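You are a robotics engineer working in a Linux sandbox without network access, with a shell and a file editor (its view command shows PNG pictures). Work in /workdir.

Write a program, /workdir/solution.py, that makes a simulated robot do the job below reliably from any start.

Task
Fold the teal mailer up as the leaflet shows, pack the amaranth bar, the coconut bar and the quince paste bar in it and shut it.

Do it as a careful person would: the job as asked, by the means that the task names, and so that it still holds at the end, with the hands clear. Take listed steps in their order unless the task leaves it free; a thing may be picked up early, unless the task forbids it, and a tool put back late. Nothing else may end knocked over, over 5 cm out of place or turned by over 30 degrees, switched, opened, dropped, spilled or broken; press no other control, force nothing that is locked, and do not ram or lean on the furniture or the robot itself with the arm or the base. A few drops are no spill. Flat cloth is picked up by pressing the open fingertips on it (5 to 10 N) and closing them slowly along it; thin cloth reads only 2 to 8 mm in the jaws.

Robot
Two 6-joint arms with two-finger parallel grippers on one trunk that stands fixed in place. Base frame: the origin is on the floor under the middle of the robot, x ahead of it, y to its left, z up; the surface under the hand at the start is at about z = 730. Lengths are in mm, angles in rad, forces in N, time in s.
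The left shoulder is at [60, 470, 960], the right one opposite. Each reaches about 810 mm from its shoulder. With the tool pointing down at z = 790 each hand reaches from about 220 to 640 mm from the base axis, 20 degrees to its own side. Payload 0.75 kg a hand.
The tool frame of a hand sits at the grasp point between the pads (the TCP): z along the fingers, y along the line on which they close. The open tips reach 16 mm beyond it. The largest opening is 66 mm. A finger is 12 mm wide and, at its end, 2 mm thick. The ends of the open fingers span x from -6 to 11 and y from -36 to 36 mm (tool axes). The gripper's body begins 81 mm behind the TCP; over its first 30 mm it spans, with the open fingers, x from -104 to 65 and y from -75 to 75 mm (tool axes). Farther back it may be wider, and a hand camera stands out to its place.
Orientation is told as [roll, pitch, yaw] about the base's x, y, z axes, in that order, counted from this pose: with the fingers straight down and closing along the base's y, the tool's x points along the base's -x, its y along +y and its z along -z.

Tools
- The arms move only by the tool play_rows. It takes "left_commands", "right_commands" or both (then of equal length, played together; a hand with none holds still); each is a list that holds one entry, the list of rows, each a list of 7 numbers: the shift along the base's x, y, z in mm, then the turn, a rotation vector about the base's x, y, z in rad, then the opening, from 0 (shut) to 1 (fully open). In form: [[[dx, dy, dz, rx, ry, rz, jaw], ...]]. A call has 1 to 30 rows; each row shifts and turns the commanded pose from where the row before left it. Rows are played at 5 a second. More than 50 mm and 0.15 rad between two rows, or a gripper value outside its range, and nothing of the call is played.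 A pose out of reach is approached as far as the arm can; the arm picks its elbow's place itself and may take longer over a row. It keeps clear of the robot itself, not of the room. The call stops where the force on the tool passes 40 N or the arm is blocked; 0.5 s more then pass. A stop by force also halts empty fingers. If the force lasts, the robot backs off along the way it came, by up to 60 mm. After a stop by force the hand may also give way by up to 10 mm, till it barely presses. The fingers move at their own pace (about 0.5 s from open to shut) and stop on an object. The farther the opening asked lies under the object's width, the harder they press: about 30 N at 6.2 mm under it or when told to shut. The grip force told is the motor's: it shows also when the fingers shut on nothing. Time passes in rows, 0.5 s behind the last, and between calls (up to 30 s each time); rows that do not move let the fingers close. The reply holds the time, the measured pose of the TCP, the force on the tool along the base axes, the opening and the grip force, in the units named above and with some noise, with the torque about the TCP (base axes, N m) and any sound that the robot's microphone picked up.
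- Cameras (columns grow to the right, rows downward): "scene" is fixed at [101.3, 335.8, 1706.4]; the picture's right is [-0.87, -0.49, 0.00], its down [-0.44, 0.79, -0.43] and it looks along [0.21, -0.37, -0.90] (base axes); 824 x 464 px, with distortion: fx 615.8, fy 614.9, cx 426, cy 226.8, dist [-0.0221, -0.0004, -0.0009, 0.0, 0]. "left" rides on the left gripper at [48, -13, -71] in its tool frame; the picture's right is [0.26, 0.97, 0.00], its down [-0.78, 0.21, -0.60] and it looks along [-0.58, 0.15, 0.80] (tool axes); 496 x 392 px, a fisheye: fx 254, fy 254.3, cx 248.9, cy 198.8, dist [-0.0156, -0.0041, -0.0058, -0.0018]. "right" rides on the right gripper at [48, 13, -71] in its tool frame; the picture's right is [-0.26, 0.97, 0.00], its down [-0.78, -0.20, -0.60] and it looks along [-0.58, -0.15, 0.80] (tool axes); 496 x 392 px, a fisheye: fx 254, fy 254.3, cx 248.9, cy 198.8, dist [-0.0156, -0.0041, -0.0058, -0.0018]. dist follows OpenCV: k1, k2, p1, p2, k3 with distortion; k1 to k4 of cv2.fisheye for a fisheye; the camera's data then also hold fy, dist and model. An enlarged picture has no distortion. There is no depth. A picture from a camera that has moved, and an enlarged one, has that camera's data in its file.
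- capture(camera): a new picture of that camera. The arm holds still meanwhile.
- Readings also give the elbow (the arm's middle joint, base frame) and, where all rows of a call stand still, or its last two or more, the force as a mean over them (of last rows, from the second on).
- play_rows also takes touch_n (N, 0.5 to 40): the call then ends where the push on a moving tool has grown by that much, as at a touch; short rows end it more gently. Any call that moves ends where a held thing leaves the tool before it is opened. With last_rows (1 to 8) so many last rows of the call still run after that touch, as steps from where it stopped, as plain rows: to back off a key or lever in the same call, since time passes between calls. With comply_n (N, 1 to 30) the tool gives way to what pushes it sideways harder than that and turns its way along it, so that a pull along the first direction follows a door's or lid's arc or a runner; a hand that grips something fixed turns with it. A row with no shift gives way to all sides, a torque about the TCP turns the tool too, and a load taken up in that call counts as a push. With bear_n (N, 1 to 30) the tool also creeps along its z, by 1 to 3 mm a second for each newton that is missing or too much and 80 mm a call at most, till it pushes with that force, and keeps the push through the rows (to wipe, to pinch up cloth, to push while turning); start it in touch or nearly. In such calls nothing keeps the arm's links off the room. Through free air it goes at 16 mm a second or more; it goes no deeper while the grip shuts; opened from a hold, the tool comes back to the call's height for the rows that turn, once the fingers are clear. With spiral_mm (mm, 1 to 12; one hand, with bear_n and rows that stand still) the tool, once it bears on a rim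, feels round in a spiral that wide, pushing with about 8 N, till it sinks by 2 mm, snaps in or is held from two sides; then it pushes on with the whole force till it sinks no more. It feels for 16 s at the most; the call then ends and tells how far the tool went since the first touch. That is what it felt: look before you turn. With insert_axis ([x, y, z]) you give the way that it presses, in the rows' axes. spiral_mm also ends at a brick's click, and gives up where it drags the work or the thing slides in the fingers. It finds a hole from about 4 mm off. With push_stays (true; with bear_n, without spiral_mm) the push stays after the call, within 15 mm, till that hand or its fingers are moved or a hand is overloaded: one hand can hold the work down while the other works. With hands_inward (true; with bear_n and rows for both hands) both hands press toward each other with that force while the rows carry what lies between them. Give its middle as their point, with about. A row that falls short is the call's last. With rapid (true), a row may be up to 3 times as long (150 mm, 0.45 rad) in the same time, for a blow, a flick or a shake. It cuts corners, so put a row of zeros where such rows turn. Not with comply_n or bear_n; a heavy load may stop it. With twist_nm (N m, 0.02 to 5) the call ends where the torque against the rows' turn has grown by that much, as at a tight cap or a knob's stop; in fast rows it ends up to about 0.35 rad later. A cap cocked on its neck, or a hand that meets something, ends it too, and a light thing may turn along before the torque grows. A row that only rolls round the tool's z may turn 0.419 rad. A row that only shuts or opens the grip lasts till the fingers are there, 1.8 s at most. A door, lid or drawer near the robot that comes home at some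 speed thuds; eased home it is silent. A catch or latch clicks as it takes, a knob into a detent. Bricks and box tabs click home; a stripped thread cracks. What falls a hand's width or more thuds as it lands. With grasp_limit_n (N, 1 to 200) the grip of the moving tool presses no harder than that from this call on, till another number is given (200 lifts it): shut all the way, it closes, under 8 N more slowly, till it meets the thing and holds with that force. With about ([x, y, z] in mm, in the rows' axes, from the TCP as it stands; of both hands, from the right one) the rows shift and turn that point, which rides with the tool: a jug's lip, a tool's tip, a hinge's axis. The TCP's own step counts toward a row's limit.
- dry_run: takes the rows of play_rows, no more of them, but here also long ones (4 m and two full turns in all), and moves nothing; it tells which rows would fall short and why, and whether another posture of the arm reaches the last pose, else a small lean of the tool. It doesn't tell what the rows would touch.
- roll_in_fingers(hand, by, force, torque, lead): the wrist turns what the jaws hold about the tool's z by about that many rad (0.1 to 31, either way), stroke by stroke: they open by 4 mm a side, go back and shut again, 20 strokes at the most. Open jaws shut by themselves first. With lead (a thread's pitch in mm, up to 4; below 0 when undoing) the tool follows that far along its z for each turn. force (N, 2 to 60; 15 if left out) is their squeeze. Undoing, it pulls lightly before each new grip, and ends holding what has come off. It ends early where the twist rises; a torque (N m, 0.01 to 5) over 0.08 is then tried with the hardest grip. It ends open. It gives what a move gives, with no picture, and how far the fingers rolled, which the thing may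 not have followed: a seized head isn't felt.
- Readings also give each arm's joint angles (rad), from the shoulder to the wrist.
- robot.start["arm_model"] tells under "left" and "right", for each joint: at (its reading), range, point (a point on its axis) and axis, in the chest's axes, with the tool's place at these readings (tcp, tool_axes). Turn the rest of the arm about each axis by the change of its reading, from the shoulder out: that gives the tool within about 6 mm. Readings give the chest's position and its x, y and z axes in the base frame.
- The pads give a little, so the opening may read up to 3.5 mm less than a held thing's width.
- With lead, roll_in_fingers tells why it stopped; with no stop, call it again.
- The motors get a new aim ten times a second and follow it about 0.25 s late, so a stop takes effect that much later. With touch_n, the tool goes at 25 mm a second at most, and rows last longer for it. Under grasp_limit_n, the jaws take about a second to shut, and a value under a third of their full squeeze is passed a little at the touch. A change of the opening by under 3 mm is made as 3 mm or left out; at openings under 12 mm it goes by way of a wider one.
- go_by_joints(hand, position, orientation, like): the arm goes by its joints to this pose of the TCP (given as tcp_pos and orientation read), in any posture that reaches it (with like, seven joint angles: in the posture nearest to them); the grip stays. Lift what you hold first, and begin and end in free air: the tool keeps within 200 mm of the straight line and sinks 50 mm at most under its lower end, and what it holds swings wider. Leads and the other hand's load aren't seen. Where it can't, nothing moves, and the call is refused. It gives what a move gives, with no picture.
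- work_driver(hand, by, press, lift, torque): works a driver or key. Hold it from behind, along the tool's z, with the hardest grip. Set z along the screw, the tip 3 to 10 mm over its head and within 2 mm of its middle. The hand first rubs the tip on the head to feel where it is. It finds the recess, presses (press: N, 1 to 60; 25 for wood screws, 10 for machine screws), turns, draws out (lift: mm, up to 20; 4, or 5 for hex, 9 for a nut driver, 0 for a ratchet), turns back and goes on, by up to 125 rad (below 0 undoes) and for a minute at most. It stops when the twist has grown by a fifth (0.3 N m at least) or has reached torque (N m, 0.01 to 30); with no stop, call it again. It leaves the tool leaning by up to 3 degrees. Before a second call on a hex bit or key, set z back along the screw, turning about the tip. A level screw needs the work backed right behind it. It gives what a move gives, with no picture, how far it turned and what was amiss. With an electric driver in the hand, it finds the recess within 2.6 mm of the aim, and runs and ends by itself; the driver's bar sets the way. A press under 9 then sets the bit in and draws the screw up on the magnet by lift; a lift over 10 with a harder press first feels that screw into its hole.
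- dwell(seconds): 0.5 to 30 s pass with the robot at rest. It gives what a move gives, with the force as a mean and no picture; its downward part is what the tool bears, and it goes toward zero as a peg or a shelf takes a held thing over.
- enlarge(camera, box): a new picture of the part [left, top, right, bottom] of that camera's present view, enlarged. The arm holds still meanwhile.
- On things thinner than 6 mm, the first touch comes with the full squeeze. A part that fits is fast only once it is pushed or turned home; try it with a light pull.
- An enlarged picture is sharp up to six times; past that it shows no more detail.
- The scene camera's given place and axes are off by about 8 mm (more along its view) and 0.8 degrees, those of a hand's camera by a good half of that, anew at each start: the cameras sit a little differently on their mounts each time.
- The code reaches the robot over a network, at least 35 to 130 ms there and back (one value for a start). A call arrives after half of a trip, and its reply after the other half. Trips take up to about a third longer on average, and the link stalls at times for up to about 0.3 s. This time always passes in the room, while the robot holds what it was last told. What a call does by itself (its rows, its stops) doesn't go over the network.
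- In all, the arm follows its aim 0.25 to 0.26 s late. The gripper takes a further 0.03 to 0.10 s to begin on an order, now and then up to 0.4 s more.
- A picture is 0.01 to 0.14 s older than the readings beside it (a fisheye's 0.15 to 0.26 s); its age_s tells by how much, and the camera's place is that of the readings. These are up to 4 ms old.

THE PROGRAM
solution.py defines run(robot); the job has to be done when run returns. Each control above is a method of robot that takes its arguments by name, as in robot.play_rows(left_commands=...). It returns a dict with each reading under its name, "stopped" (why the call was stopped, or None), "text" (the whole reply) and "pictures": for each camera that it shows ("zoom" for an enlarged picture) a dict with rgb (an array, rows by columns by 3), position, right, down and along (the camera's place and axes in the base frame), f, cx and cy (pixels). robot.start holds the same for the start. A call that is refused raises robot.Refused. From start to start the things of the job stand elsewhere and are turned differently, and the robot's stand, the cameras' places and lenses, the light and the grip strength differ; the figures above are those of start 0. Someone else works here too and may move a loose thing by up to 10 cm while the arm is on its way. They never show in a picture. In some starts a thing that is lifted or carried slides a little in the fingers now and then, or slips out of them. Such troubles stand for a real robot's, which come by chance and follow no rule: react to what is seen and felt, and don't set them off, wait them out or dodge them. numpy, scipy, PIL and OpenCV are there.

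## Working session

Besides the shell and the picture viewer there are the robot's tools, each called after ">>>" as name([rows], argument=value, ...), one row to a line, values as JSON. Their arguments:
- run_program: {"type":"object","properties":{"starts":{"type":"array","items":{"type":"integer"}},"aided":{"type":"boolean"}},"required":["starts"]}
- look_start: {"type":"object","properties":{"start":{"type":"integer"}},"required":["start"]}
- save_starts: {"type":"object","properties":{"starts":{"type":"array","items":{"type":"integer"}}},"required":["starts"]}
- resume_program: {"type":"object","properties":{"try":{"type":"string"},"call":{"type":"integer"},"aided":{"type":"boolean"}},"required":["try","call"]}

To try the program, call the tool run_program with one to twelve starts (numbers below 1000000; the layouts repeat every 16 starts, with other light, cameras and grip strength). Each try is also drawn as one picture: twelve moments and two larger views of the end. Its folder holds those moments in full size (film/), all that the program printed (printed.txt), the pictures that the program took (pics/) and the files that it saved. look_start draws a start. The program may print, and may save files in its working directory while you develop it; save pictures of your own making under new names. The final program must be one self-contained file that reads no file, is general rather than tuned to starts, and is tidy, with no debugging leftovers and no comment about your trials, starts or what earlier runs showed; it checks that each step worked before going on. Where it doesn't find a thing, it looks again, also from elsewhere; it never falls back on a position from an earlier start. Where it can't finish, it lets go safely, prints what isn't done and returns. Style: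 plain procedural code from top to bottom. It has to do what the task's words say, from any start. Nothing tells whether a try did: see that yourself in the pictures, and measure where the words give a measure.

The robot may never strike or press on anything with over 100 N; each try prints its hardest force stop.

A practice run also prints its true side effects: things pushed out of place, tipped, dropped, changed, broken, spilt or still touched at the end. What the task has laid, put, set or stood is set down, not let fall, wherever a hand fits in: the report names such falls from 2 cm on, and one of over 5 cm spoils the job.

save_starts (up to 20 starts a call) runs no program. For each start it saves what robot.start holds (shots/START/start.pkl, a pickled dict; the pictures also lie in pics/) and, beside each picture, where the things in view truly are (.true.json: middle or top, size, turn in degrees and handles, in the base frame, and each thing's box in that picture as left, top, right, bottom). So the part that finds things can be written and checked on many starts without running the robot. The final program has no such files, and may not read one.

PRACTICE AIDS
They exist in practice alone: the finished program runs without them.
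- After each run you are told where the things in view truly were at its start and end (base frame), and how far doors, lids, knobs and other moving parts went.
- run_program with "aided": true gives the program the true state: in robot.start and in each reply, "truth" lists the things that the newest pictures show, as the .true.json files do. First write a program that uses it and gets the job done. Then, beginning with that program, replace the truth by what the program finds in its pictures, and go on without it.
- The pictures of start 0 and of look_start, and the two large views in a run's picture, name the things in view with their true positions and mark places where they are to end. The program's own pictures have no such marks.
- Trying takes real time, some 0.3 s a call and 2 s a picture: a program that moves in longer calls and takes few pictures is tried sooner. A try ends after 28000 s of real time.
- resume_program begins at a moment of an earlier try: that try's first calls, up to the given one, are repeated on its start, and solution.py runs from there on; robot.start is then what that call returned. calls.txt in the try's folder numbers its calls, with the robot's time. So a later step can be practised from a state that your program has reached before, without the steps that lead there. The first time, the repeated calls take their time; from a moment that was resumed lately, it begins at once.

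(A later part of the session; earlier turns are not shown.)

```bash
cd /workdir; cat src/e_drag.py src/f_fold.py
```

```text
# ---------------------------------------------------------------- moving the mailer on the table

FACING = -np.pi / 2                             # the lid points away from the robot
PLATFORM = 262.                                 # nearer than this the hands meet the robot's platform
# Where the mailer has to lie for the hands to reach it: x, y and yaw.
TUCK_PLACE = np.array([287, -60, FACING])
FRONT_PLACE = np.array([386, -58, FACING])
EAR_PLACE = np.array([368, -52, FACING])
SIDE_PLACES = {LEFT: np.array([372, -64, FACING + .04]), RIGHT: np.array([376, 42, FACING - .05])}
LID_PLACE = np.array([376, 38, FACING])
PACK_PLACE = np.array([375, -42, FACING])
SIDE_SPOTS = [(-178, 30), (178, 30), (-113, 30), (113, 30)]
FLAT_SPOTS = [(-178, 0), (178, 0), (-113, 0), (113, 0), (-100, 80), (100, 80), (0, 236), (0, 160), (-50, -82), (50, -82), (0, 0)]


def in_easy_reach(hand, tip, turn, wrist_bend=0):
    try:
        joints = joints_for(hand, tip, turn)
    except Amiss:
        return False
    return joints[1] < SHOULDER_STOP - .05 and joints[4] > wrist_bend


def is_clear(parts, tip, turn, obstacles):
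    """Whether these parts of a hand at this pose hold none of the obstacles' points."""
    near = (obstacles - tip) @ turn + TIP
    return not any(((near > low) & (near < high)).all(1).any() for low, high in parts)


def pressing_turn(hand, tips):
    """An outward lean at which the hand reaches all these places with a bent wrist and passes the bars, or None."""
    for lean in (18, 12, 6, 24, 30, 36):
        turn = leaning(lean, 100 * SIDE[hand], 180 - 40 * SIDE[hand])
        if (all(tip[0] > PLATFORM + 15 and in_easy_reach(hand, tip, turn, .36) for tip in tips[[0, len(tips) // 2, -1]])
                and all(is_clear(HAND_BODY, tip, turn, world.bar_points) for tip in tips)):
            return turn
    return None


def drag_plan(centre, angle, spots):
    """For each hand a spot to press, its way and the hand's turn, to slide the mailer to a new place."""
    parts = np.linspace(0, 1, int(max(np.linalg.norm(centre - box.centre) / 9, abs(angle) / .05)) + 2)
    ways = [np.array([box.centre + (centre - box.centre) * part + about_z(angle * part) @ box.turn @ [*spot, 0]
                      for part in parts]) for spot in spots]
    usable = {hand: [(way, turn) for way in ways for turn in [pressing_turn(hand, way)] if turn is not None]
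              for hand in SIDE}
    pairs = [(np.linalg.norm(a[0][0] - b[0][0]), {LEFT: a, RIGHT: b}) for a in usable[LEFT] for b in usable[RIGHT]
             if (a[0] - b[0])[:, 1].min() > 110 and np.linalg.norm(a[0][0] - b[0][0]) > 175]
    return max(pairs, key=lambda pair: pair[0])[1] if pairs else None


def drag(plan):
    """Press the fingertips on their spots and lead them along their ways."""
    travel_both({hand: (way[0] + 45 * UP, turn, 0) for hand, (way, turn) in plan.items()})
    play({hand: rows_to(hand, way[0] + 3 * UP, step=12) + rows_to(hand, push=-4 * UP) for hand, (way, _) in plan.items()})
    rows = {}
    for hand, (way, _) in plan.items():
        arms[hand].offset = arms[hand].offset + (way[0][2] - tip_pose(hand)[0][2]) * UP
        steps = np.diff(way, axis=0)
        pulls = 6 * steps / (np.linalg.norm(steps, axis=1)[:, None] + 2 / len(steps))
        rows[hand] = rows_to(hand, way[0], push=-12 * UP, step=40) + [
            row for tip, pull in zip(way[1:], pulls) for row in rows_to(hand, tip, push=pull - 12 * UP, step=40)]
    play(rows)
    for hand, (way, _) in plan.items(): note('   drag', hand[0], 'way', np.round(way[-1] - way[0])[:2], 'lag', np.round(tip_pose(hand)[0] - way[-1]), 'F', np.round(world.reply[hand + '_ft_force']), 'spot', np.round(in_box(way[0])[:2]))  #D
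    play({hand: rows_to(hand, push=np.zeros(3)) + rows_to(hand, way[-1] + 60 * UP, step=20) for hand, (way, _) in plan.items()})
    for hand in SIDE:
        arms[hand].offset = np.zeros(3)


def off_place(place):
    """The shift and the turn that bring the mailer to this place."""
    return np.append(place[:2] - box.centre[:2], 0), (place[2] - heading(box.turn) + np.pi) % (2 * np.pi) - np.pi


def lies_at(place, near, square):
    shift, angle = off_place(place)
    return np.linalg.norm(shift) < near and abs(angle) < np.radians(square)


def slide_to(place, spots):
    """Unless it lies there, slide the mailer to this place with a fingertip of each hand on it."""
    if lies_at(place, 12, 4):
        return
    for _ in range(8):
        shift, angle = off_place(place)
        for turned, shifted in ((1, 1.06), (.5, .5), (.33, .33), (.2, .5), (.3, 0), (0, .5), (.15, 0)):
            centre = box.centre + shifted * shift - [0, 18 * (abs(angle) > .5), 0]      # turning, it keeps off the bars
            plan = drag_plan(centre, turned * angle, spots) if abs(turned * angle) < 1 else None
            if plan:
                break
        else:
            raise Amiss('the mailer lies where the hands can not slide it')
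        drag(plan)
        box.centre, box.turn = centre, about_z(turned * angle) @ box.turn
        stand_aside()
        find_again(130, 30)
        tell(f'dragged {turned} {shifted}')  #D
        if lies_at(place, 9, 3):
            return
    raise Amiss('the mailer does not slide to the working place')


# ---------------------------------------------------------------- fingers on panels

def toe(turn, jaw):
    """From between the fingers' ends to the lowest corner of the lower finger."""
    corners = np.array([(x, y * (jaw * OPENING / 2 + .5), 0) for x in (-5, 5) for y in (-1, 1)]) @ turn.T
    weights = np.exp(2 * (corners[:, 2].min() - corners[:, 2]))
    return weights @ corners / weights.sum()


def hold(hand, spot, turn, force):
    """Press the shut fingertips on a flat part of the mailer."""
    travel(hand, at(*own(hand, *spot)) - 95 * turn[:, 2], turn, 0)
    look(hand)
    point = at(*own(hand, *spot, HALF_CARD))
    place_tip(hand, point - 9 * turn[:, 2], tries=1)
    touch_down(hand, point - toe(turn, 0), force)


def panel_axes(panel, angles):
    """The directions from a panel's crease to its far edge, and out of its inner face."""
    frame = box.turn @ panel_frames({**box.angles, **angles})[panel][0]
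    return frame @ np.cross(UP, PANELS[panel].axis), frame[:, 2]


def toe_to_edge(hand, panel, edge, force):
    """Set the lower finger on the table outside an edge and slide it in till it pushes on the edge."""
    arm, out = arms[hand], box.turn @ np.cross(UP, PANELS[panel].axis)
    reach, foot = toe(arm.turn, arm.jaw), np.array([*on_panel(panel, edge)[:2], table_height()])
    place_tip(hand, foot + 8 * out + 8 * UP - reach)
    arm.offset = arm.offset + (foot[2] - reach[2] - touch_down(hand, foot + 8 * out - reach, 2.5)) * UP
    play({hand: rows_to(hand, push=-6 * UP) + rows_to(hand, foot - reach, push=-2.5 * out - 6 * UP, step=4)
          + rows_to(hand, push=-force * out - 6 * UP)})


def prise(hand, creases, panel, edge, top, force):
    """Push on a flat panel's edge and carry it up; once it has slipped off, it stays a little raised."""
    toe_to_edge(hand, panel, edge, force)
    reach, rows = toe(arms[hand].turn, arms[hand].jaw), []
    for part in np.linspace(0, 1, 7)[1:]:
        angles = {crease: part * top / len(creases) for crease in creases}
        tip, (out, normal) = on_panel(panel, edge, angles) - reach, panel_axes(panel, angles)
        rows += rows_to(hand, tip, push=force * (.2 * part * normal - (1 + .3 * part) * out), step=6)
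    play({hand: rows})
    shot(hand, 'prising')  #D
    move(hand, tip + 12 * (out - normal), push=np.zeros(3), step=14)
    shot(hand, 'prised')  #D


def behind(hand, panel, edge, angles, depth):
    """Where the fingertips are when the lower finger reaches `depth` behind a panel's edge."""
    arm, (out, normal) = arms[hand], panel_axes(panel, angles)
    along = out * (arm.turn[:, 2] @ out) + normal * (arm.turn[:, 2] @ normal)
    point = on_panel(panel, edge, angles) + depth * (unit(along) if along @ normal < 0 else -out)
    return np.array([*point[:2], max(point[2], box.centre[2] + 1)]) - toe(arm.turn, arm.jaw)


def beside(hand, panel, edge, depth, gap):
    """The same for the panel as it is, but `gap` farther out."""
    return behind(hand, panel, edge, {}, depth) + gap * box.turn @ np.cross(UP, PANELS[panel].axis)


def swing(hand, panel, edge, poses, depths, force, step):
    """Lead the lower finger behind a panel's edge through these sets of crease angles."""
    play({hand: [row for angles, depth in zip(poses, np.broadcast_to(depths, len(poses)))
                 for row in rows_to(hand, behind(hand, panel, edge, angles, depth),
                                    push=force * panel_axes(panel, angles)[1], step=step)]})


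def touching(panel, point, angles, turn, gap=0, fingers=(-1, 1)):
    """Where a finger's end is, or both shut, when it lies against a panel's outside and ends over this point."""
    edges = np.array([(x, side * y, -up) for up in range(0, 64, 3) for side in fingers
                      for x in (-5 - .339 * up, 5 + .209 * up) for y in (.088 * up, 1 + .408 * up)])
    edges = edges @ turn.T @ box.turn @ panel_frames({**box.angles, **angles})[panel][0] + point
    over = edges[inside(PANELS[panel].outline, edges), 2]
    return on_panel(panel, point - (over.max(initial=0) + HALF_CARD + gap) * UP, angles)


# ---------------------------------------------------------------- the tuck flap, the front and the back

SPRING_BACK = .62                               # how much of a farther bend stays in a crease


def survey_edge(panel, edge, gap, height, crease, low, high, step):
    """Bring the right hand over a panel's edge, on its outside, and measure a crease from there."""
    place_tip(RIGHT, beside(RIGHT, panel, edge, 0, gap) + height * UP, tries=1, step=20)
    return measure(RIGHT, crease, low, high, step)


def crease_flap(name, edge, turn_at, prising, top, seconds, wanted):
    """With the right hand, prise a flap up and bend it over till it stays at the wanted angle."""
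    travel(RIGHT, on_panel(name, prising[0]) + 50 * UP - toe(turn_at(0), 1), turn_at(0), 1)
    angle = measure(RIGHT, name, 0, 100)
    for _ in range(8):
        if angle > wanted - 6:
            return
        if angle < 7:
            prise(RIGHT, [name], name, *prising)
            box.angles[name] = 10
            angle = survey_edge(name, edge, 12, 45, name, 0, 40, 2)
            continue
        arms[RIGHT].turn = turn_at(angle)
        if angle < 12:
            toe_to_edge(RIGHT, name, edge, 4)
        else:
            place_tip(RIGHT, beside(RIGHT, name, edge, 12, 8), tries=1)
        for part in np.array_split(np.linspace(angle + 8, top, 14), 2):
            arms[RIGHT].turn = turn_at(part[0])
            swing(RIGHT, name, edge, [{name: stop} for stop in part], 12, 4, 9)
        shot(RIGHT, 'bent')  #D
        wait(seconds)
        swing(RIGHT, name, edge - 2 * UP, [{name: stop} for stop in np.linspace(top - 10, wanted - 18, 6)], 10, 0, 14)
        lift(RIGHT, 45)
        box.angles[name] = wanted
        angle = measure(RIGHT, name, 0, 100)
        if angle > wanted / 2:
            top = min(top + (wanted - angle) / SPRING_BACK, 175)
    if angle < wanted - 6:
        raise Amiss(f'the {name} flap does not stay up')


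def crease_tuck():
    """Crease the tuck flap to just under square: so it will press on the front wall and hold the lid shut."""
    slide_to(TUCK_PLACE, FLAT_SPOTS)
    hold(LEFT, (-14, 133), tool(LEFT, 34, -20, -120), 16)
    turn, edge = tool(RIGHT, 28, 0, 180, (8, 90)), np.array([42, 262.9, -HALF_CARD])
    crease_flap('tuck', edge, lambda angle: turn, (edge - (19, 0, 0), 44, 9), 138, .5, 74)
    lift(LEFT, 40)


def lift_back():
    """Bend the back wall so far that the lid's end stays off the table."""
    slide_to(TUCK_PLACE, SIDE_SPOTS + [(0, 0)])
    hold(LEFT, (25, -4), tool(LEFT, 25, 0, -150), 14)
    turn, edge = tool(RIGHT, 25, 0, 180, (18, 90)), np.array([30, 211.4, -HALF_CARD])
    travel(RIGHT, on_panel('lid', edge) + box.turn @ [0, 26, 68] - toe(turn, 1), turn, 1)
    look(RIGHT)
    if box.angles.get('back', 0) < 4:
        prise(RIGHT, ['back'], 'lid', edge, 38, 4)
        box.angles['back'] = 7
    first = survey_edge('lid', edge, 20, 68, 'back', 0, 30, 2)
    move(RIGHT, beside(RIGHT, 'lid', edge, 0, 18), beside(RIGHT, 'lid', edge, 18, 14), step=14)
    angles = np.interp(range(9), [0, 4, 8], [first, first + 20, 70])
    swing(RIGHT, 'lid', edge, [{'back': angle, 'lid': min(10, angle - first)} for angle in angles], 18, 1.5, 14)
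    shot(RIGHT, 'bent')  #D
    swing(RIGHT, 'lid', edge, [{'back': angle} for angle in (60, 50, 42)], 18, 0, 25)
    lift(RIGHT, 50)
    box.angles['back'] = 26
    if measure(RIGHT, 'back', 0, 50, 2) < 17:
        raise Amiss('the back wall has not come up')
    lift(LEFT, 70)
    stand_aside()


def raise_front():
    slide_to(FRONT_PLACE, SIDE_SPOTS)
    hold(LEFT, (25, 35), tool(LEFT, 28, 15, -150), 15)
    move(LEFT, push=box.turn @ [0, -6, -15])
    edge = np.array([42, -110.1, -HALF_CARD])

    def turn_at(angle):
        return tool(RIGHT, 8, 0, 0, (14 if angle < 70 else 19, -90))

    crease_flap('front', edge, turn_at, (edge - (64, 0, 0), 42, 17), 138, 30, 85)
    lift(LEFT, 90)


def bend_back(turn, jaw, top, seconds):
    """Get the right hand behind the lid's end, lead it over till the back wall is at this angle, and let it return."""
    edge, first, lid = np.array([15, 211.4, -HALF_CARD]), box.angles['back'], box.angles.get('lid', 0)
    move(RIGHT, turn=turn, jaw=jaw)
    start = beside(RIGHT, 'lid', edge, 18, 15 - 7 * jaw)
    place_tip(RIGHT, start - 65 * turn[:, 2], tries=1)
    place_tip(RIGHT, start, tries=1)
    angles = np.linspace(first, top, int((top - first) / 8))
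    swing(RIGHT, 'lid', edge, [{'back': angle, 'lid': lid + min(10, (angle - first) / 3)} for angle in angles],
          np.interp(angles, [60, 110], [17, 26]), 1.5, 14)
    shot(RIGHT, 'bent')  #D
    for _ in range(2):
        wait(seconds / 2)
    rest = SPRING_BACK * (top - 14)
    swing(RIGHT, 'lid', edge - 2 * UP, [{'back': angle} for angle in np.linspace(top - 3, rest + 3, 6)], 18, 0, 20)
    lift(RIGHT, 60)
    box.angles.update(back=rest, lid=max(lid, (top - 100) / 5))
    return measure(RIGHT, 'back', 20, 110, 3)


def raise_back():
    """Only a single finger gets behind the low lid; higher up, the tuck flap would jam between open fingers."""
    slide_to(EAR_PLACE, SIDE_SPOTS)
    hold(LEFT, (125, -10), tool(LEFT, 40, 0, 0), 14)
    turn = tool(RIGHT, 41, 0, 0, (8, 90))
    travel(RIGHT, at(110, 60, 190), turn, 1)
    travel(RIGHT, on_panel('lid', (15, 211, 0)) + box.turn @ [0, -25, -10] - 70 * turn[:, 2], turn)
    look(RIGHT)
    if box.angles['back'] < 42:
        bend_back(turn, 1, 92, 6)
    for top in (146, 151, 156):
        if bend_back(tool(RIGHT, 45, 0, 0, (8, 90)), 0, top, 40) > 72:
            stand_aside(RIGHT)
            lift(LEFT, 90)
            return
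    raise Amiss('the back wall does not stay up')
```

```bash
cd /workdir; cat src/i_bars.py src/j_pack.py
```

```text
# ---------------------------------------------------------------- finding the bars

BAR_HEIGHT = 16.
# From where the left camera looks over the table: x, y, the hand's lean and the side to which it leans.
OUTLOOKS = [(440, 130, 0, 90), (440, 220, 0, 90), (520, 150, 25, 130), (320, 170, 0, 130), (450, 30, 22, 120), (300, 40, 0, 150)]
BARS = {'amaranth bar': SimpleNamespace(size=np.array([90., 36]), grip=8, hues=(.55, 9), end_hue=.9),
        'coconut bar': SimpleNamespace(size=np.array([90., 32]), grip=8, hues=(-9, -.15), end_hue=-.45),
        'quince paste bar': SimpleNamespace(size=np.array([80., 36]), grip=4.5, hues=(-.2, 9), end_hue=.35)}


def level_of(name):
    """How many bars lie under this one."""
    return 1 + level_of(world.set_on[name]) if name in world.set_on else 0


def rectangle(pose, size):
    return pose[:2] + np.array([(-.5, -.5), (.5, -.5), (.5, .5), (-.5, .5)]) * size @ about_z(pose[2])[:2, :2].T


def cells_under(polygons):
    cells = np.zeros(GRID.shape[:2], np.uint8)
    for polygon in polygons:
        cv2.fillPoly(cells, [np.round((polygon - GRID[0, 0])[:, ::-1] / GRID_STEP).astype(np.int32)], 1)
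    return cells > 0


def bar_cells(name, pose, margin):
    return cells_under([rectangle(pose, BARS[name].size + margin)])


def footprint(size, yaw):
    """A rectangle's share of each cell, on a small grid round its middle."""
    cells = (np.stack(np.indices((41, 41)), -1) - 20) * GRID_STEP @ about_z(yaw)[:2, :2]
    return np.clip((np.divide(size, 2) - np.abs(cells)) / GRID_STEP + .5, 0, 1).prod(2).astype(np.float32)


def frame(outer, inner, yaw):
    """Weights that take the mean over a rectangle without its middle."""
    weights = footprint(outer, yaw) - footprint(inner, yaw)
    return weights / weights.sum()


def summed(image, pattern):
    return cv2.filter2D(image.astype(np.float32), -1, pattern, borderType=cv2.BORDER_CONSTANT)


def fit_bar(picture, camera, colour, size, start):
    """Refine a bar's x, y, yaw and height over the table; gives them and the share of its outline that fits."""
    rim = np.array([(u, v, 0, 0, np.sign(v), 0) for v in (-.5, .5) for u in np.linspace(-.42, .42, 10)]
                   + [(u, v, 0, np.sign(u), 0, 0) for u in (-.5, .5) for v in np.linspace(-.35, .35, 6)]) * [*size, 1, 1, 1, 1]

    def outline(x):
        points, out = rim[:, :3] @ about_z(x[2]).T + [x[0], x[1], table_height() + x[3]], rim[:, 3:] @ about_z(x[2]).T
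        points[:, 2] += BAR_HEIGHT * (((camera[0] - points) * out).sum(1) < 0)
        pixels = project(picture, points, camera)
        tangent = project(picture, points + np.cross(UP, out), camera) - pixels
        return pixels, np.column_stack([-tangent[:, 1], tangent[:, 0]]) / np.linalg.norm(tangent, axis=1)[:, None]

    def misses(x):
        return ((outline(x)[0] - targets) * outward).sum(1)[found] / scale

    distance = np.linalg.norm([*start[:2], table_height() + start[3]] - camera[0])
    scale, pose = picture['f'] / distance, start
    for reach in (10, 5, 2.5):
        pixels, outward = outline(pose)
        ways = find_edges(colour, pixels, outward, np.full(len(rim), max(reach * scale, 2.5)))
        targets = pixels + outward * np.nan_to_num(ways)[:, None]
        found = ~np.isnan(ways) & (sample(picture['free'], (targets + 2 * outward)[None])[0] > distance)
        pose = least_squares(lambda x: np.r_[misses(x), (x - start) / [20, 20, .2, 3]], pose,
                             loss='cauchy', x_scale=[1, 1, .02, 2]).x
    return pose, (np.abs(misses(pose)) < .8 + 1 / scale).sum() / len(rim)


def laid_out(image, picture, camera, height):
    return from_above(np.where(picture['free'] < 9999, np.nan, image).astype(np.float32), picture, camera, height)


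def bare_table(picture, camera):
    """Per cell: 1 where the picture shows the bare table or the mailer, 0 where something else, nan where nothing."""
    channels = np.array(picture['channels'])
    bright = np.log(channels.mean(0) + 30)
    even = cv2.morphologyEx(bright, cv2.MORPH_GRADIENT, np.ones((3, 3))) < .13
    grey = np.ptp(channels, axis=0) < .14 * (channels.max(0) + 25)
    return laid_out((even & grey) | (picture['teal'][1] > .2), picture, camera, table_height())


def hue_of(picture):
    _, green, blue = picture['channels']
    return (green - blue) / picture['warm'][0].clip(1)


def bar_colour(picture, name):
    """Per pixel: the amount and the share of warm colour, where it has one of this bar's hues."""
    hue, (low, high) = hue_of(picture), BARS[name].hues
    return [image * ((hue > low) & (hue < high)) for image in picture['warm']]


def bar_in(picture, camera, name, expected):
    """A bar's x, y, yaw and height in a picture, and a mark for them: about 1.3 for a clear view, 0 if it is not seen.

    It is sought on the `expected` number of bars, on one and on none."""
    bar, colour = BARS[name], bar_colour(picture, name)
    cluttered = np.nan_to_num(1 - bare_table(picture, camera), nan=.4)
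    yaws, found = np.radians(np.arange(0, 180, 10)), [(None, 0)]
    for level in {expected, 1, 0}:
        amount, share, yellow = (np.nan_to_num(laid_out(image, picture, camera, table_height() + (level + .7) * BAR_HEIGHT))
                                 for image in (*colour, hue_of(picture) * colour[0]))
        scores = [summed(share.clip(0, .4), frame((86, 35), (62, 19), yaw) - frame((112, 57), (96, 43), yaw))
                  - .2 * summed(cluttered, frame((135, 85), (115, 65), yaw)) for yaw in yaws]
        best = np.max(scores, 0) * (np.linalg.norm(GRID - camera[0][:2], axis=2) < 380)
        for cell in map(tuple, np.argwhere((best > .08) & (best == cv2.dilate(best, np.ones((13, 13), np.uint8))))):
            yaw = yaws[np.argmax([score[cell] for score in scores])]
            ends, label = frame((80, 22), (56, 22), yaw), frame((36, 12), (0, 0), yaw)
            end_hue = summed(yellow, ends)[cell] / max(summed(amount, ends)[cell], 1)
            if (bar is min(BARS.values(), key=lambda bar: abs(bar.end_hue - end_hue))
                    and summed(share, label)[cell] < .8 * summed(share, ends)[cell]):
                pose, fitting = fit_bar(picture, camera, colour, bar.size, np.array([*GRID[cell], yaw, level * BAR_HEIGHT]))
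                if abs(pose[3] - level * BAR_HEIGHT) < 20:
                    found.append((pose, fitting + best[cell] - .1 * (level != expected)))
    pose, mark = max(found, key=lambda pair: pair[1])
    return pose, mark * (mark > .8)


def seek_bars(names):
    """Look over the table till these bars are seen; gives the pose and mark of each that is, and the maps of bare table."""
    found, maps = {}, []
    for x, y, lean, side in OUTLOOKS:
        travel(LEFT, np.array([x, y, 990. - lean]), leaning(lean, side, side), 1)
        picture, camera = hand_view(LEFT)
        maps.append(bare_table(picture, camera))
        for name in names:
            pose, mark = bar_in(picture, camera, name, level_of(name))
            if mark > found.get(name, (0, 0))[1]:
                found[name] = pose[:3], mark
        if len(maps) > 1 and all(found.get(name, (0, 0))[1] > 1 for name in names):
            break
    return found, maps


def find_bars():
    """The poses of the bars that lie open on the table, and the cells of bare table."""
    names = [name for name in BARS if name not in [*world.packed, *world.set_on.values()]]
    found, maps = seek_bars(names)
    if not found:
        world.set_on.clear()
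        raise Amiss(f'the {" and the ".join(names)} can not be seen')
    bars = {}
    for name in sorted(found, key=lambda name: -found[name][1]):        # of two that overlap, the clearer is on top
        if not any((bar_cells(name, found[name][0], -12) & bar_cells(other, bars[other], -12)).any() for other in bars):
            bars[name] = found[name][0]
    world.bar_points = np.array([(*point, table_height() + (level_of(name) + 1) * BAR_HEIGHT)
                                 for name, pose in bars.items() for point in GRID[bar_cells(name, pose, 0)][::5]])
    return bars, table_top(maps)


def table_top(maps):
    """The largest bare patch in these maps, with what lies on it."""
    bare = np.nansum(maps, 0) > .6 * np.isfinite(maps).sum(0)
    bare = cv2.morphologyEx(bare.astype(np.uint8), cv2.MORPH_OPEN, np.ones((7, 7), np.uint8))
    labels = cv2.connectedComponents(cv2.morphologyEx(bare, cv2.MORPH_CLOSE, np.ones((3, 3), np.uint8)))[1]
    return labels == np.bincount(labels[labels > 0], minlength=1).argmax()


# ---------------------------------------------------------------- moving the bars

OPEN_BOX = {'front': 86, 'back': 90, 'lid': -42, 'tuck': 85, 'left wing': 95, 'right wing': 95,
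            **latched(LEFT), **latched(RIGHT), **{name: 90 for name in PANELS if 'ear' in name}}
OPEN_BOX_POINTS = edge_points(OPEN_BOX)[0][::5] @ about_z(FACING).T + [*PACK_PLACE[:2], TABLE]
LEVEL_LEANS = (22, 32, 40)                      # how far the hand may lean to set a bar on the floor, on one bar, on two
PLATFORM_POINTS = np.array([(x, y, 833) for x in (130, 168) for y in range(-300, 401, 25)], float)
# Ways to take a bar, the plainest first: the hand's lean along it, its lean beside it, and how far it is askew.
GRIPS = sorted(product(range(0, 41, 8), range(-10, 11, 5), (0, 12, -12, 24, -24)), key=lambda grip: np.abs(grip) @ (1, 3, 2.5))
CARRY_HEIGHT = 79.                              # of the fingertips, for a bar to pass over the box's wall
GRIP_HEIGHT = 2.5                               # of the fingertips' lowest corner over a bar's underside


def work_zone():
    """The cells that the blank will cover on its way, and the fingers beside its left edge."""
    stations = [(*box.centre[:2], FACING - off_place(TUCK_PLACE)[1]), TUCK_PLACE, FRONT_PLACE, EAR_PLACE]
    poses = np.vstack([np.linspace(start, end, 16) for start, end in zip(stations, stations[1:])])
    return cells_under([pose[:2] + panel.outline @ about_z(pose[2])[:2, :2].T for pose in poses for panel in PANELS.values()]
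                       + [rectangle(SIDE_PLACES[LEFT] + (-35, 222, 0), (40, 40))])


def bar_turn(pose, lean, side_lean=0):
    """The hand across a bar, leant along it and beside it towards the shoulder."""
    home = np.degrees(np.arctan2(*(shoulder(LEFT)[:2] - pose[:2])[::-1]))
    along, across = (home + (np.degrees(pose[2]) + turn - home + 90) % 180 - 90 for turn in (0, 90))
    return tilt(side_lean, across) @ leaning(lean, along, along)


def grip_point(place, turn, level):
    """Where the fingertips are when they hold a bar whose middle is over this place."""
    foot = np.array([*place[:2], table_height() + level * BAR_HEIGHT + GRIP_HEIGHT])
    return foot + turn[:, 2] * [4, 4, 0] - toe(turn, .55) * UP


def can_take(pose, turn, obstacles, level=0):
    tip = grip_point(pose, turn, level)
    return (in_easy_reach(LEFT, tip, turn) and in_easy_reach(LEFT, tip - 90 * turn[:, 2], turn)
            and is_clear(HAND_BODY + OPEN_FINGERS, tip, turn, np.vstack([obstacles, PLATFORM_POINTS])))


def packing_lean(pose):
    """The least lean at which a bar can be taken beside the open box and set down in it."""
    return next((lean for lean in range(14, 41, 2) if can_take(pose, bar_turn(pose, lean), OPEN_BOX_POINTS)), 99)


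def free_places(name, bars, table, zone, limit, nearest=False):
    """Goals outside the zone from which a bar can be packed with no more than this lean, the snuggest or nearest first."""
    size, places = BARS[name].size, []
    staying = [other for other in bars if other != name or name in world.set_on]
    barred = (zone | ~(table | bar_cells(name, bars[name], 24)) | (GRID[..., 0] < PLATFORM)
              | cells_under([rectangle(bars[other], BARS[other].size + (8, 30)) for other in staying]))
    for yaw in np.radians(np.arange(0, 180, 15)):
        free = summed(barred, footprint(size + 26, yaw)) < 1
        worth = (-np.linalg.norm(GRID - bars[name][:2], axis=2) if nearest
                 else summed(barred, footprint(size + 50, yaw)))
        places += [(worth[cell], *GRID[cell], yaw) for cell in zip(*np.nonzero(free))
                   if np.linalg.norm(GRID[cell] - shoulder(LEFT)[:2]) < 670]
    for _, *pose in sorted(places, reverse=True)[:1500]:
        if packing_lean(np.array(pose)) <= limit:
            yield np.array(pose), None


def carrying_turns(name, pose, goal, level):
    """The least leant turns with which the hand can take a bar and set it down at the goal, or None.

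    A bar that is taken askew lines up with the fingers about half way."""
    obstacles = edge_points(box.angles)[0][::5] @ box.turn.T + box.centre
    for lean, side_lean, skew in GRIPS:
        askew = pose + (0, 0, np.radians(skew))
        turn = bar_turn(askew, lean, side_lean)
        if can_take(pose, turn, obstacles, level_of(name)):
            turned = about_z(heading(bar_turn(goal, 0)) - heading(bar_turn(askew, 0)) + np.radians(skew) / 2) @ turn
            if can_take(goal, turned, obstacles, level):
                return turn, turned
    return None


def refit_bar(picture, camera, name, pose):
    """A bar's outline, fitted from the pose that it was last seen in; glare can wash out its colours, but leaves that."""
    return fit_bar(picture, camera, bar_colour(picture, name), BARS[name].size, pose)


def sight_bar(name, pose, turn):
    """Look at a bar from where the hand will come down on it; gives its exact pose and how many bars high it lies."""
    level = level_of(name)
    for distance in (90, 60, 130):
        travel(LEFT, grip_point(pose, turn, level) - distance * turn[:, 2], turn, 1)
        arms[LEFT].offset = np.zeros(3)
        picture, camera = hand_view(LEFT)
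        seen, mark = bar_in(picture, camera, name, level)
        saw_bar(name, seen, mark)  #D
        if not mark:
            seen, mark = refit_bar(picture, camera, name, np.append(pose, level * BAR_HEIGHT))
            saw_bar(name, seen, mark)  #D
        if mark > .7 and np.linalg.norm(seen[:2] - pose[:2]) < 25 and abs(np.sin(seen[2] - pose[2])) < .3:
            break
    else:
        raise Amiss(f'the {name} is no longer where it was seen')
    if abs(seen[3] - level * BAR_HEIGHT) > .55 * BAR_HEIGHT:
        level = max(round(seen[3] / BAR_HEIGHT), 0)
        world.set_on.pop(name, None)
    arms[LEFT].offset = np.clip(level * BAR_HEIGHT - seen[3], -5, 5) * UP
    return np.array([*seen[:2], pose[2] + np.arctan(np.tan(seen[2] - pose[2]))]), level


def room_beside(name, bars):
    """How much room the other bars leave for a finger on either side of this one's middle."""
    cells = cells_under([rectangle(bars[other], BARS[other].size) for other in bars
                         if other != name and level_of(other) >= level_of(name)])
    along, across = np.abs((GRID[cells] - bars[name][:2]) @ about_z(bars[name][2])[:2, :2]).T
    return across[along < 24].min(initial=99) - BARS[name].size[1] / 2


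def reach_round_bar(name, pose, level, tip, turn, gap):
    """Bring the open fingers down on both sides of a bar, if a last look shows it still there."""
    size = BARS[name].size
    place_tip(LEFT, tip - 30 * turn[:, 2], turn, (size[1] + 2 * gap) / OPENING, tries=1)
    fitting = refit_bar(*hand_view(LEFT), name, np.append(pose, level * BAR_HEIGHT))[1]
    note(stamp(), '  close look', name[:3], round(fitting, 2), 'gap', round(gap))  #D
    if fitting < .55:
        raise Amiss(f'the {name} has been moved')
    place_tip(LEFT, tip + 4 * UP, tries=1)
    note(stamp(), '  beside', np.round(tip_pose(LEFT)[0] - tip))  #D
    if tip_pose(LEFT)[0][2] > tip[2] + 11:
        raise Amiss(f'the fingers do not get down beside the {name}')
    set_jaw(LEFT, (size[1] + 2 * min(gap, 6)) / OPENING)        # leant sideways, a wide open finger would stand on the table
    place_tip(LEFT, tip)


def take_bar(name, bars, turn):
    """Grip a bar by its long sides; gives how many bar heights higher than usual that is.

    On a stack the fingers keep well above the bar under it, but go lower each time that they miss."""
    seen, level = sight_bar(name, bars[name], turn)
    turn, higher = about_z(seen[2] - bars[name][2]) @ turn, max(.28 - .4 * world.misses, -1) if level else 0
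    tip = grip_point(seen, turn, level + higher)
    reach_round_bar(name, seen, level, tip, turn, np.clip(room_beside(name, bars) - 8, 5, 13))
    world.carried, world.last_taken, world.taken_at = name, name, (tip, turn)
    set_jaw(LEFT, 0, grasp_limit_n=BARS[name].grip)
    bar_shot(name, 'gripped')  #D
    world.misses = 0 if holds_bar() else world.misses + 1
    check_load()
    world.set_on.pop(name, None)
    return max(higher, 0)


def holds_bar():
    return world.reply['left_gripper_force'] > 1.2 and world.reply['left_width'] > BARS[world.carried].size[1] - 10


def check_load():
    if not holds_bar():
        raise Amiss(f'the {world.carried} is not in the fingers')


def let_go_bar():
    set_jaw(LEFT, (BARS[world.carried].size[1] + 8) / OPENING)
    world.carried = None


def set_down(tip):
    """Lower the carried bar till it stands, open the fingers a little and leave straight upward."""
    place_tip(LEFT, tip + 7 * UP, tries=1, step=10)
    check_load()
    touch_down(LEFT, tip + UP, .5)
    bar_shot(world.carried, 'down')  #D
    name = world.carried  #D
    let_go_bar()
    lift(LEFT, table_height() + 92 - tip[2], 12)
    bar_shot(name, 'left')  #D


def move_bar(name, bars, goals):
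    """Carry a bar to the first goal that can be reached: a pose, and the bar that lies there or None."""
    for goal, under in goals:
        level = level_of(under) + 1 if under else 0
        turns = carrying_turns(name, bars[name], goal, level)
        if turns:
            break
    else:
        raise Amiss(f'there is no handy place for the {name}')
    if under:
        goal, below = sight_bar(under, goal, turns[1])
        level = below + 1
    higher = take_bar(name, bars, turns[0])
    tip, height = grip_point(goal, turns[1], level + higher), 16 + BAR_HEIGHT * (1 + max(map(level_of, BARS)))
    lift(LEFT, height, 12)
    move(LEFT, tip + (height - level * BAR_HEIGHT) * UP, turn=turns[1], step=16)
    set_down(tip)
    if under:
        world.set_on[name] = under


def stands_out(name, under):
    """Whether a bar's ends can be told by their colour from a bar under it."""
    return not BARS[name].hues[0] < BARS[under].end_hue < BARS[name].hues[1]


def clear_work_zone():
    """Set the bars that are in the blank's way aside: on the table where there is room, else on another bar."""
    zone = work_zone()
    for _ in range(2 * len(BARS)):
        bars, table = find_bars()
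        in_way = [name for name in bars if (zone & bar_cells(name, bars[name], 10)).any()]
        if not in_way:
            return stand_aside(LEFT)
        name = max(in_way, key=lambda name: (room_beside(name, bars) >= 12, bars[name][0]))
        move_bar(name, bars, chain(free_places(name, bars, table, zone, LEVEL_LEANS[0]),
                                   [(bars[other], other) for other in bars if other not in in_way and stands_out(name, other)],
                                   free_places(name, bars, table, zone, LEVEL_LEANS[-1])))
    raise Amiss('bars are still in the way')


def take_next_bar(limit):
    """Take the bar that lies handiest; if it needs more lean than this, first bring it nearer.

    Gives the hand's lean and how much higher than usual it grips."""
    for _ in range(3):
        bars, table = find_bars()
        name = min(bars, key=lambda name: (room_beside(name, bars) < 12, packing_lean(bars[name])))
        lean = packing_lean(bars[name])
        if lean <= limit:
            return lean, take_bar(name, bars, bar_turn(bars[name], lean))
        zone = cells_under([rectangle(np.append(box.centre[:2], 0), (420, 260))])
        move_bar(name, bars, free_places(name, bars, table, zone, 18, nearest=True))
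    raise Amiss('no bar lies handy')


def is_in_box(pose):
    return (np.abs(in_box(np.append(pose[:2], 0))[:2]) < (50, 40)).all()


def look_into_box():
    """Measure the open box from over it; if the bar last taken is seen to lie on top in it, it counts as packed."""
    travel(LEFT, at(-30, -22, 105), tool(LEFT, 18, 0, 0), 1)
    picture = look(LEFT)

    def mark_in_box(name, level):
        pose, mark = bar_in(picture, hand_camera(LEFT), name, level)
        saw_bar(name, pose, mark)  #D
        return mark if mark and is_in_box(pose) else 0

    name, level = world.last_taken, len(world.packed)
    if name and name not in world.packed and mark_in_box(name, level) > (level and mark_in_box(world.packed[-1], level - 1)):
        world.packed.append(name)


def pack_bar(level):
    """Set one more bar in the middle of the box, on the `level` bars that are there."""
    beside_box = at(-150, -22, 120), tool(LEFT, 18, 0, 0), 1
    travel(LEFT, *beside_box)
    look_into_box()
    offset = arms[LEFT].offset
    travel(LEFT, *beside_box)
    if len(world.packed) > level:
        return
    lean, higher = take_next_bar(LEVEL_LEANS[level])
    name, turn, arms[LEFT].offset = world.carried, tool(LEFT, lean, 0, 0), offset
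    lift(LEFT, table_height() + CARRY_HEIGHT - tip_pose(LEFT)[0][2], 14)
    along = .4 * lean                           # the more the hand leans, the farther it keeps from the left wing
    move(LEFT, at(-150, -22, CARRY_HEIGHT), at(along - 5, -18, CARRY_HEIGHT), turn=turn, step=16)
    tip = grip_point(at(along, -2, 0), turn, level + higher) + 2 * HALF_CARD * UP
    place_tip(LEFT, np.array([*tip[:2], box.centre[2] + 66]), tries=1)
    set_down(tip)
    look_into_box()
    travel(LEFT, *beside_box)
    if name not in world.packed:
        note('NOT SEEN IN BOX')  #D
        if any(mark > 1 and not is_in_box(pose) for pose, mark in seek_bars([name])[0].values()):
            raise Amiss(f'the {name} is not in the box')
        world.packed.append(name)
```

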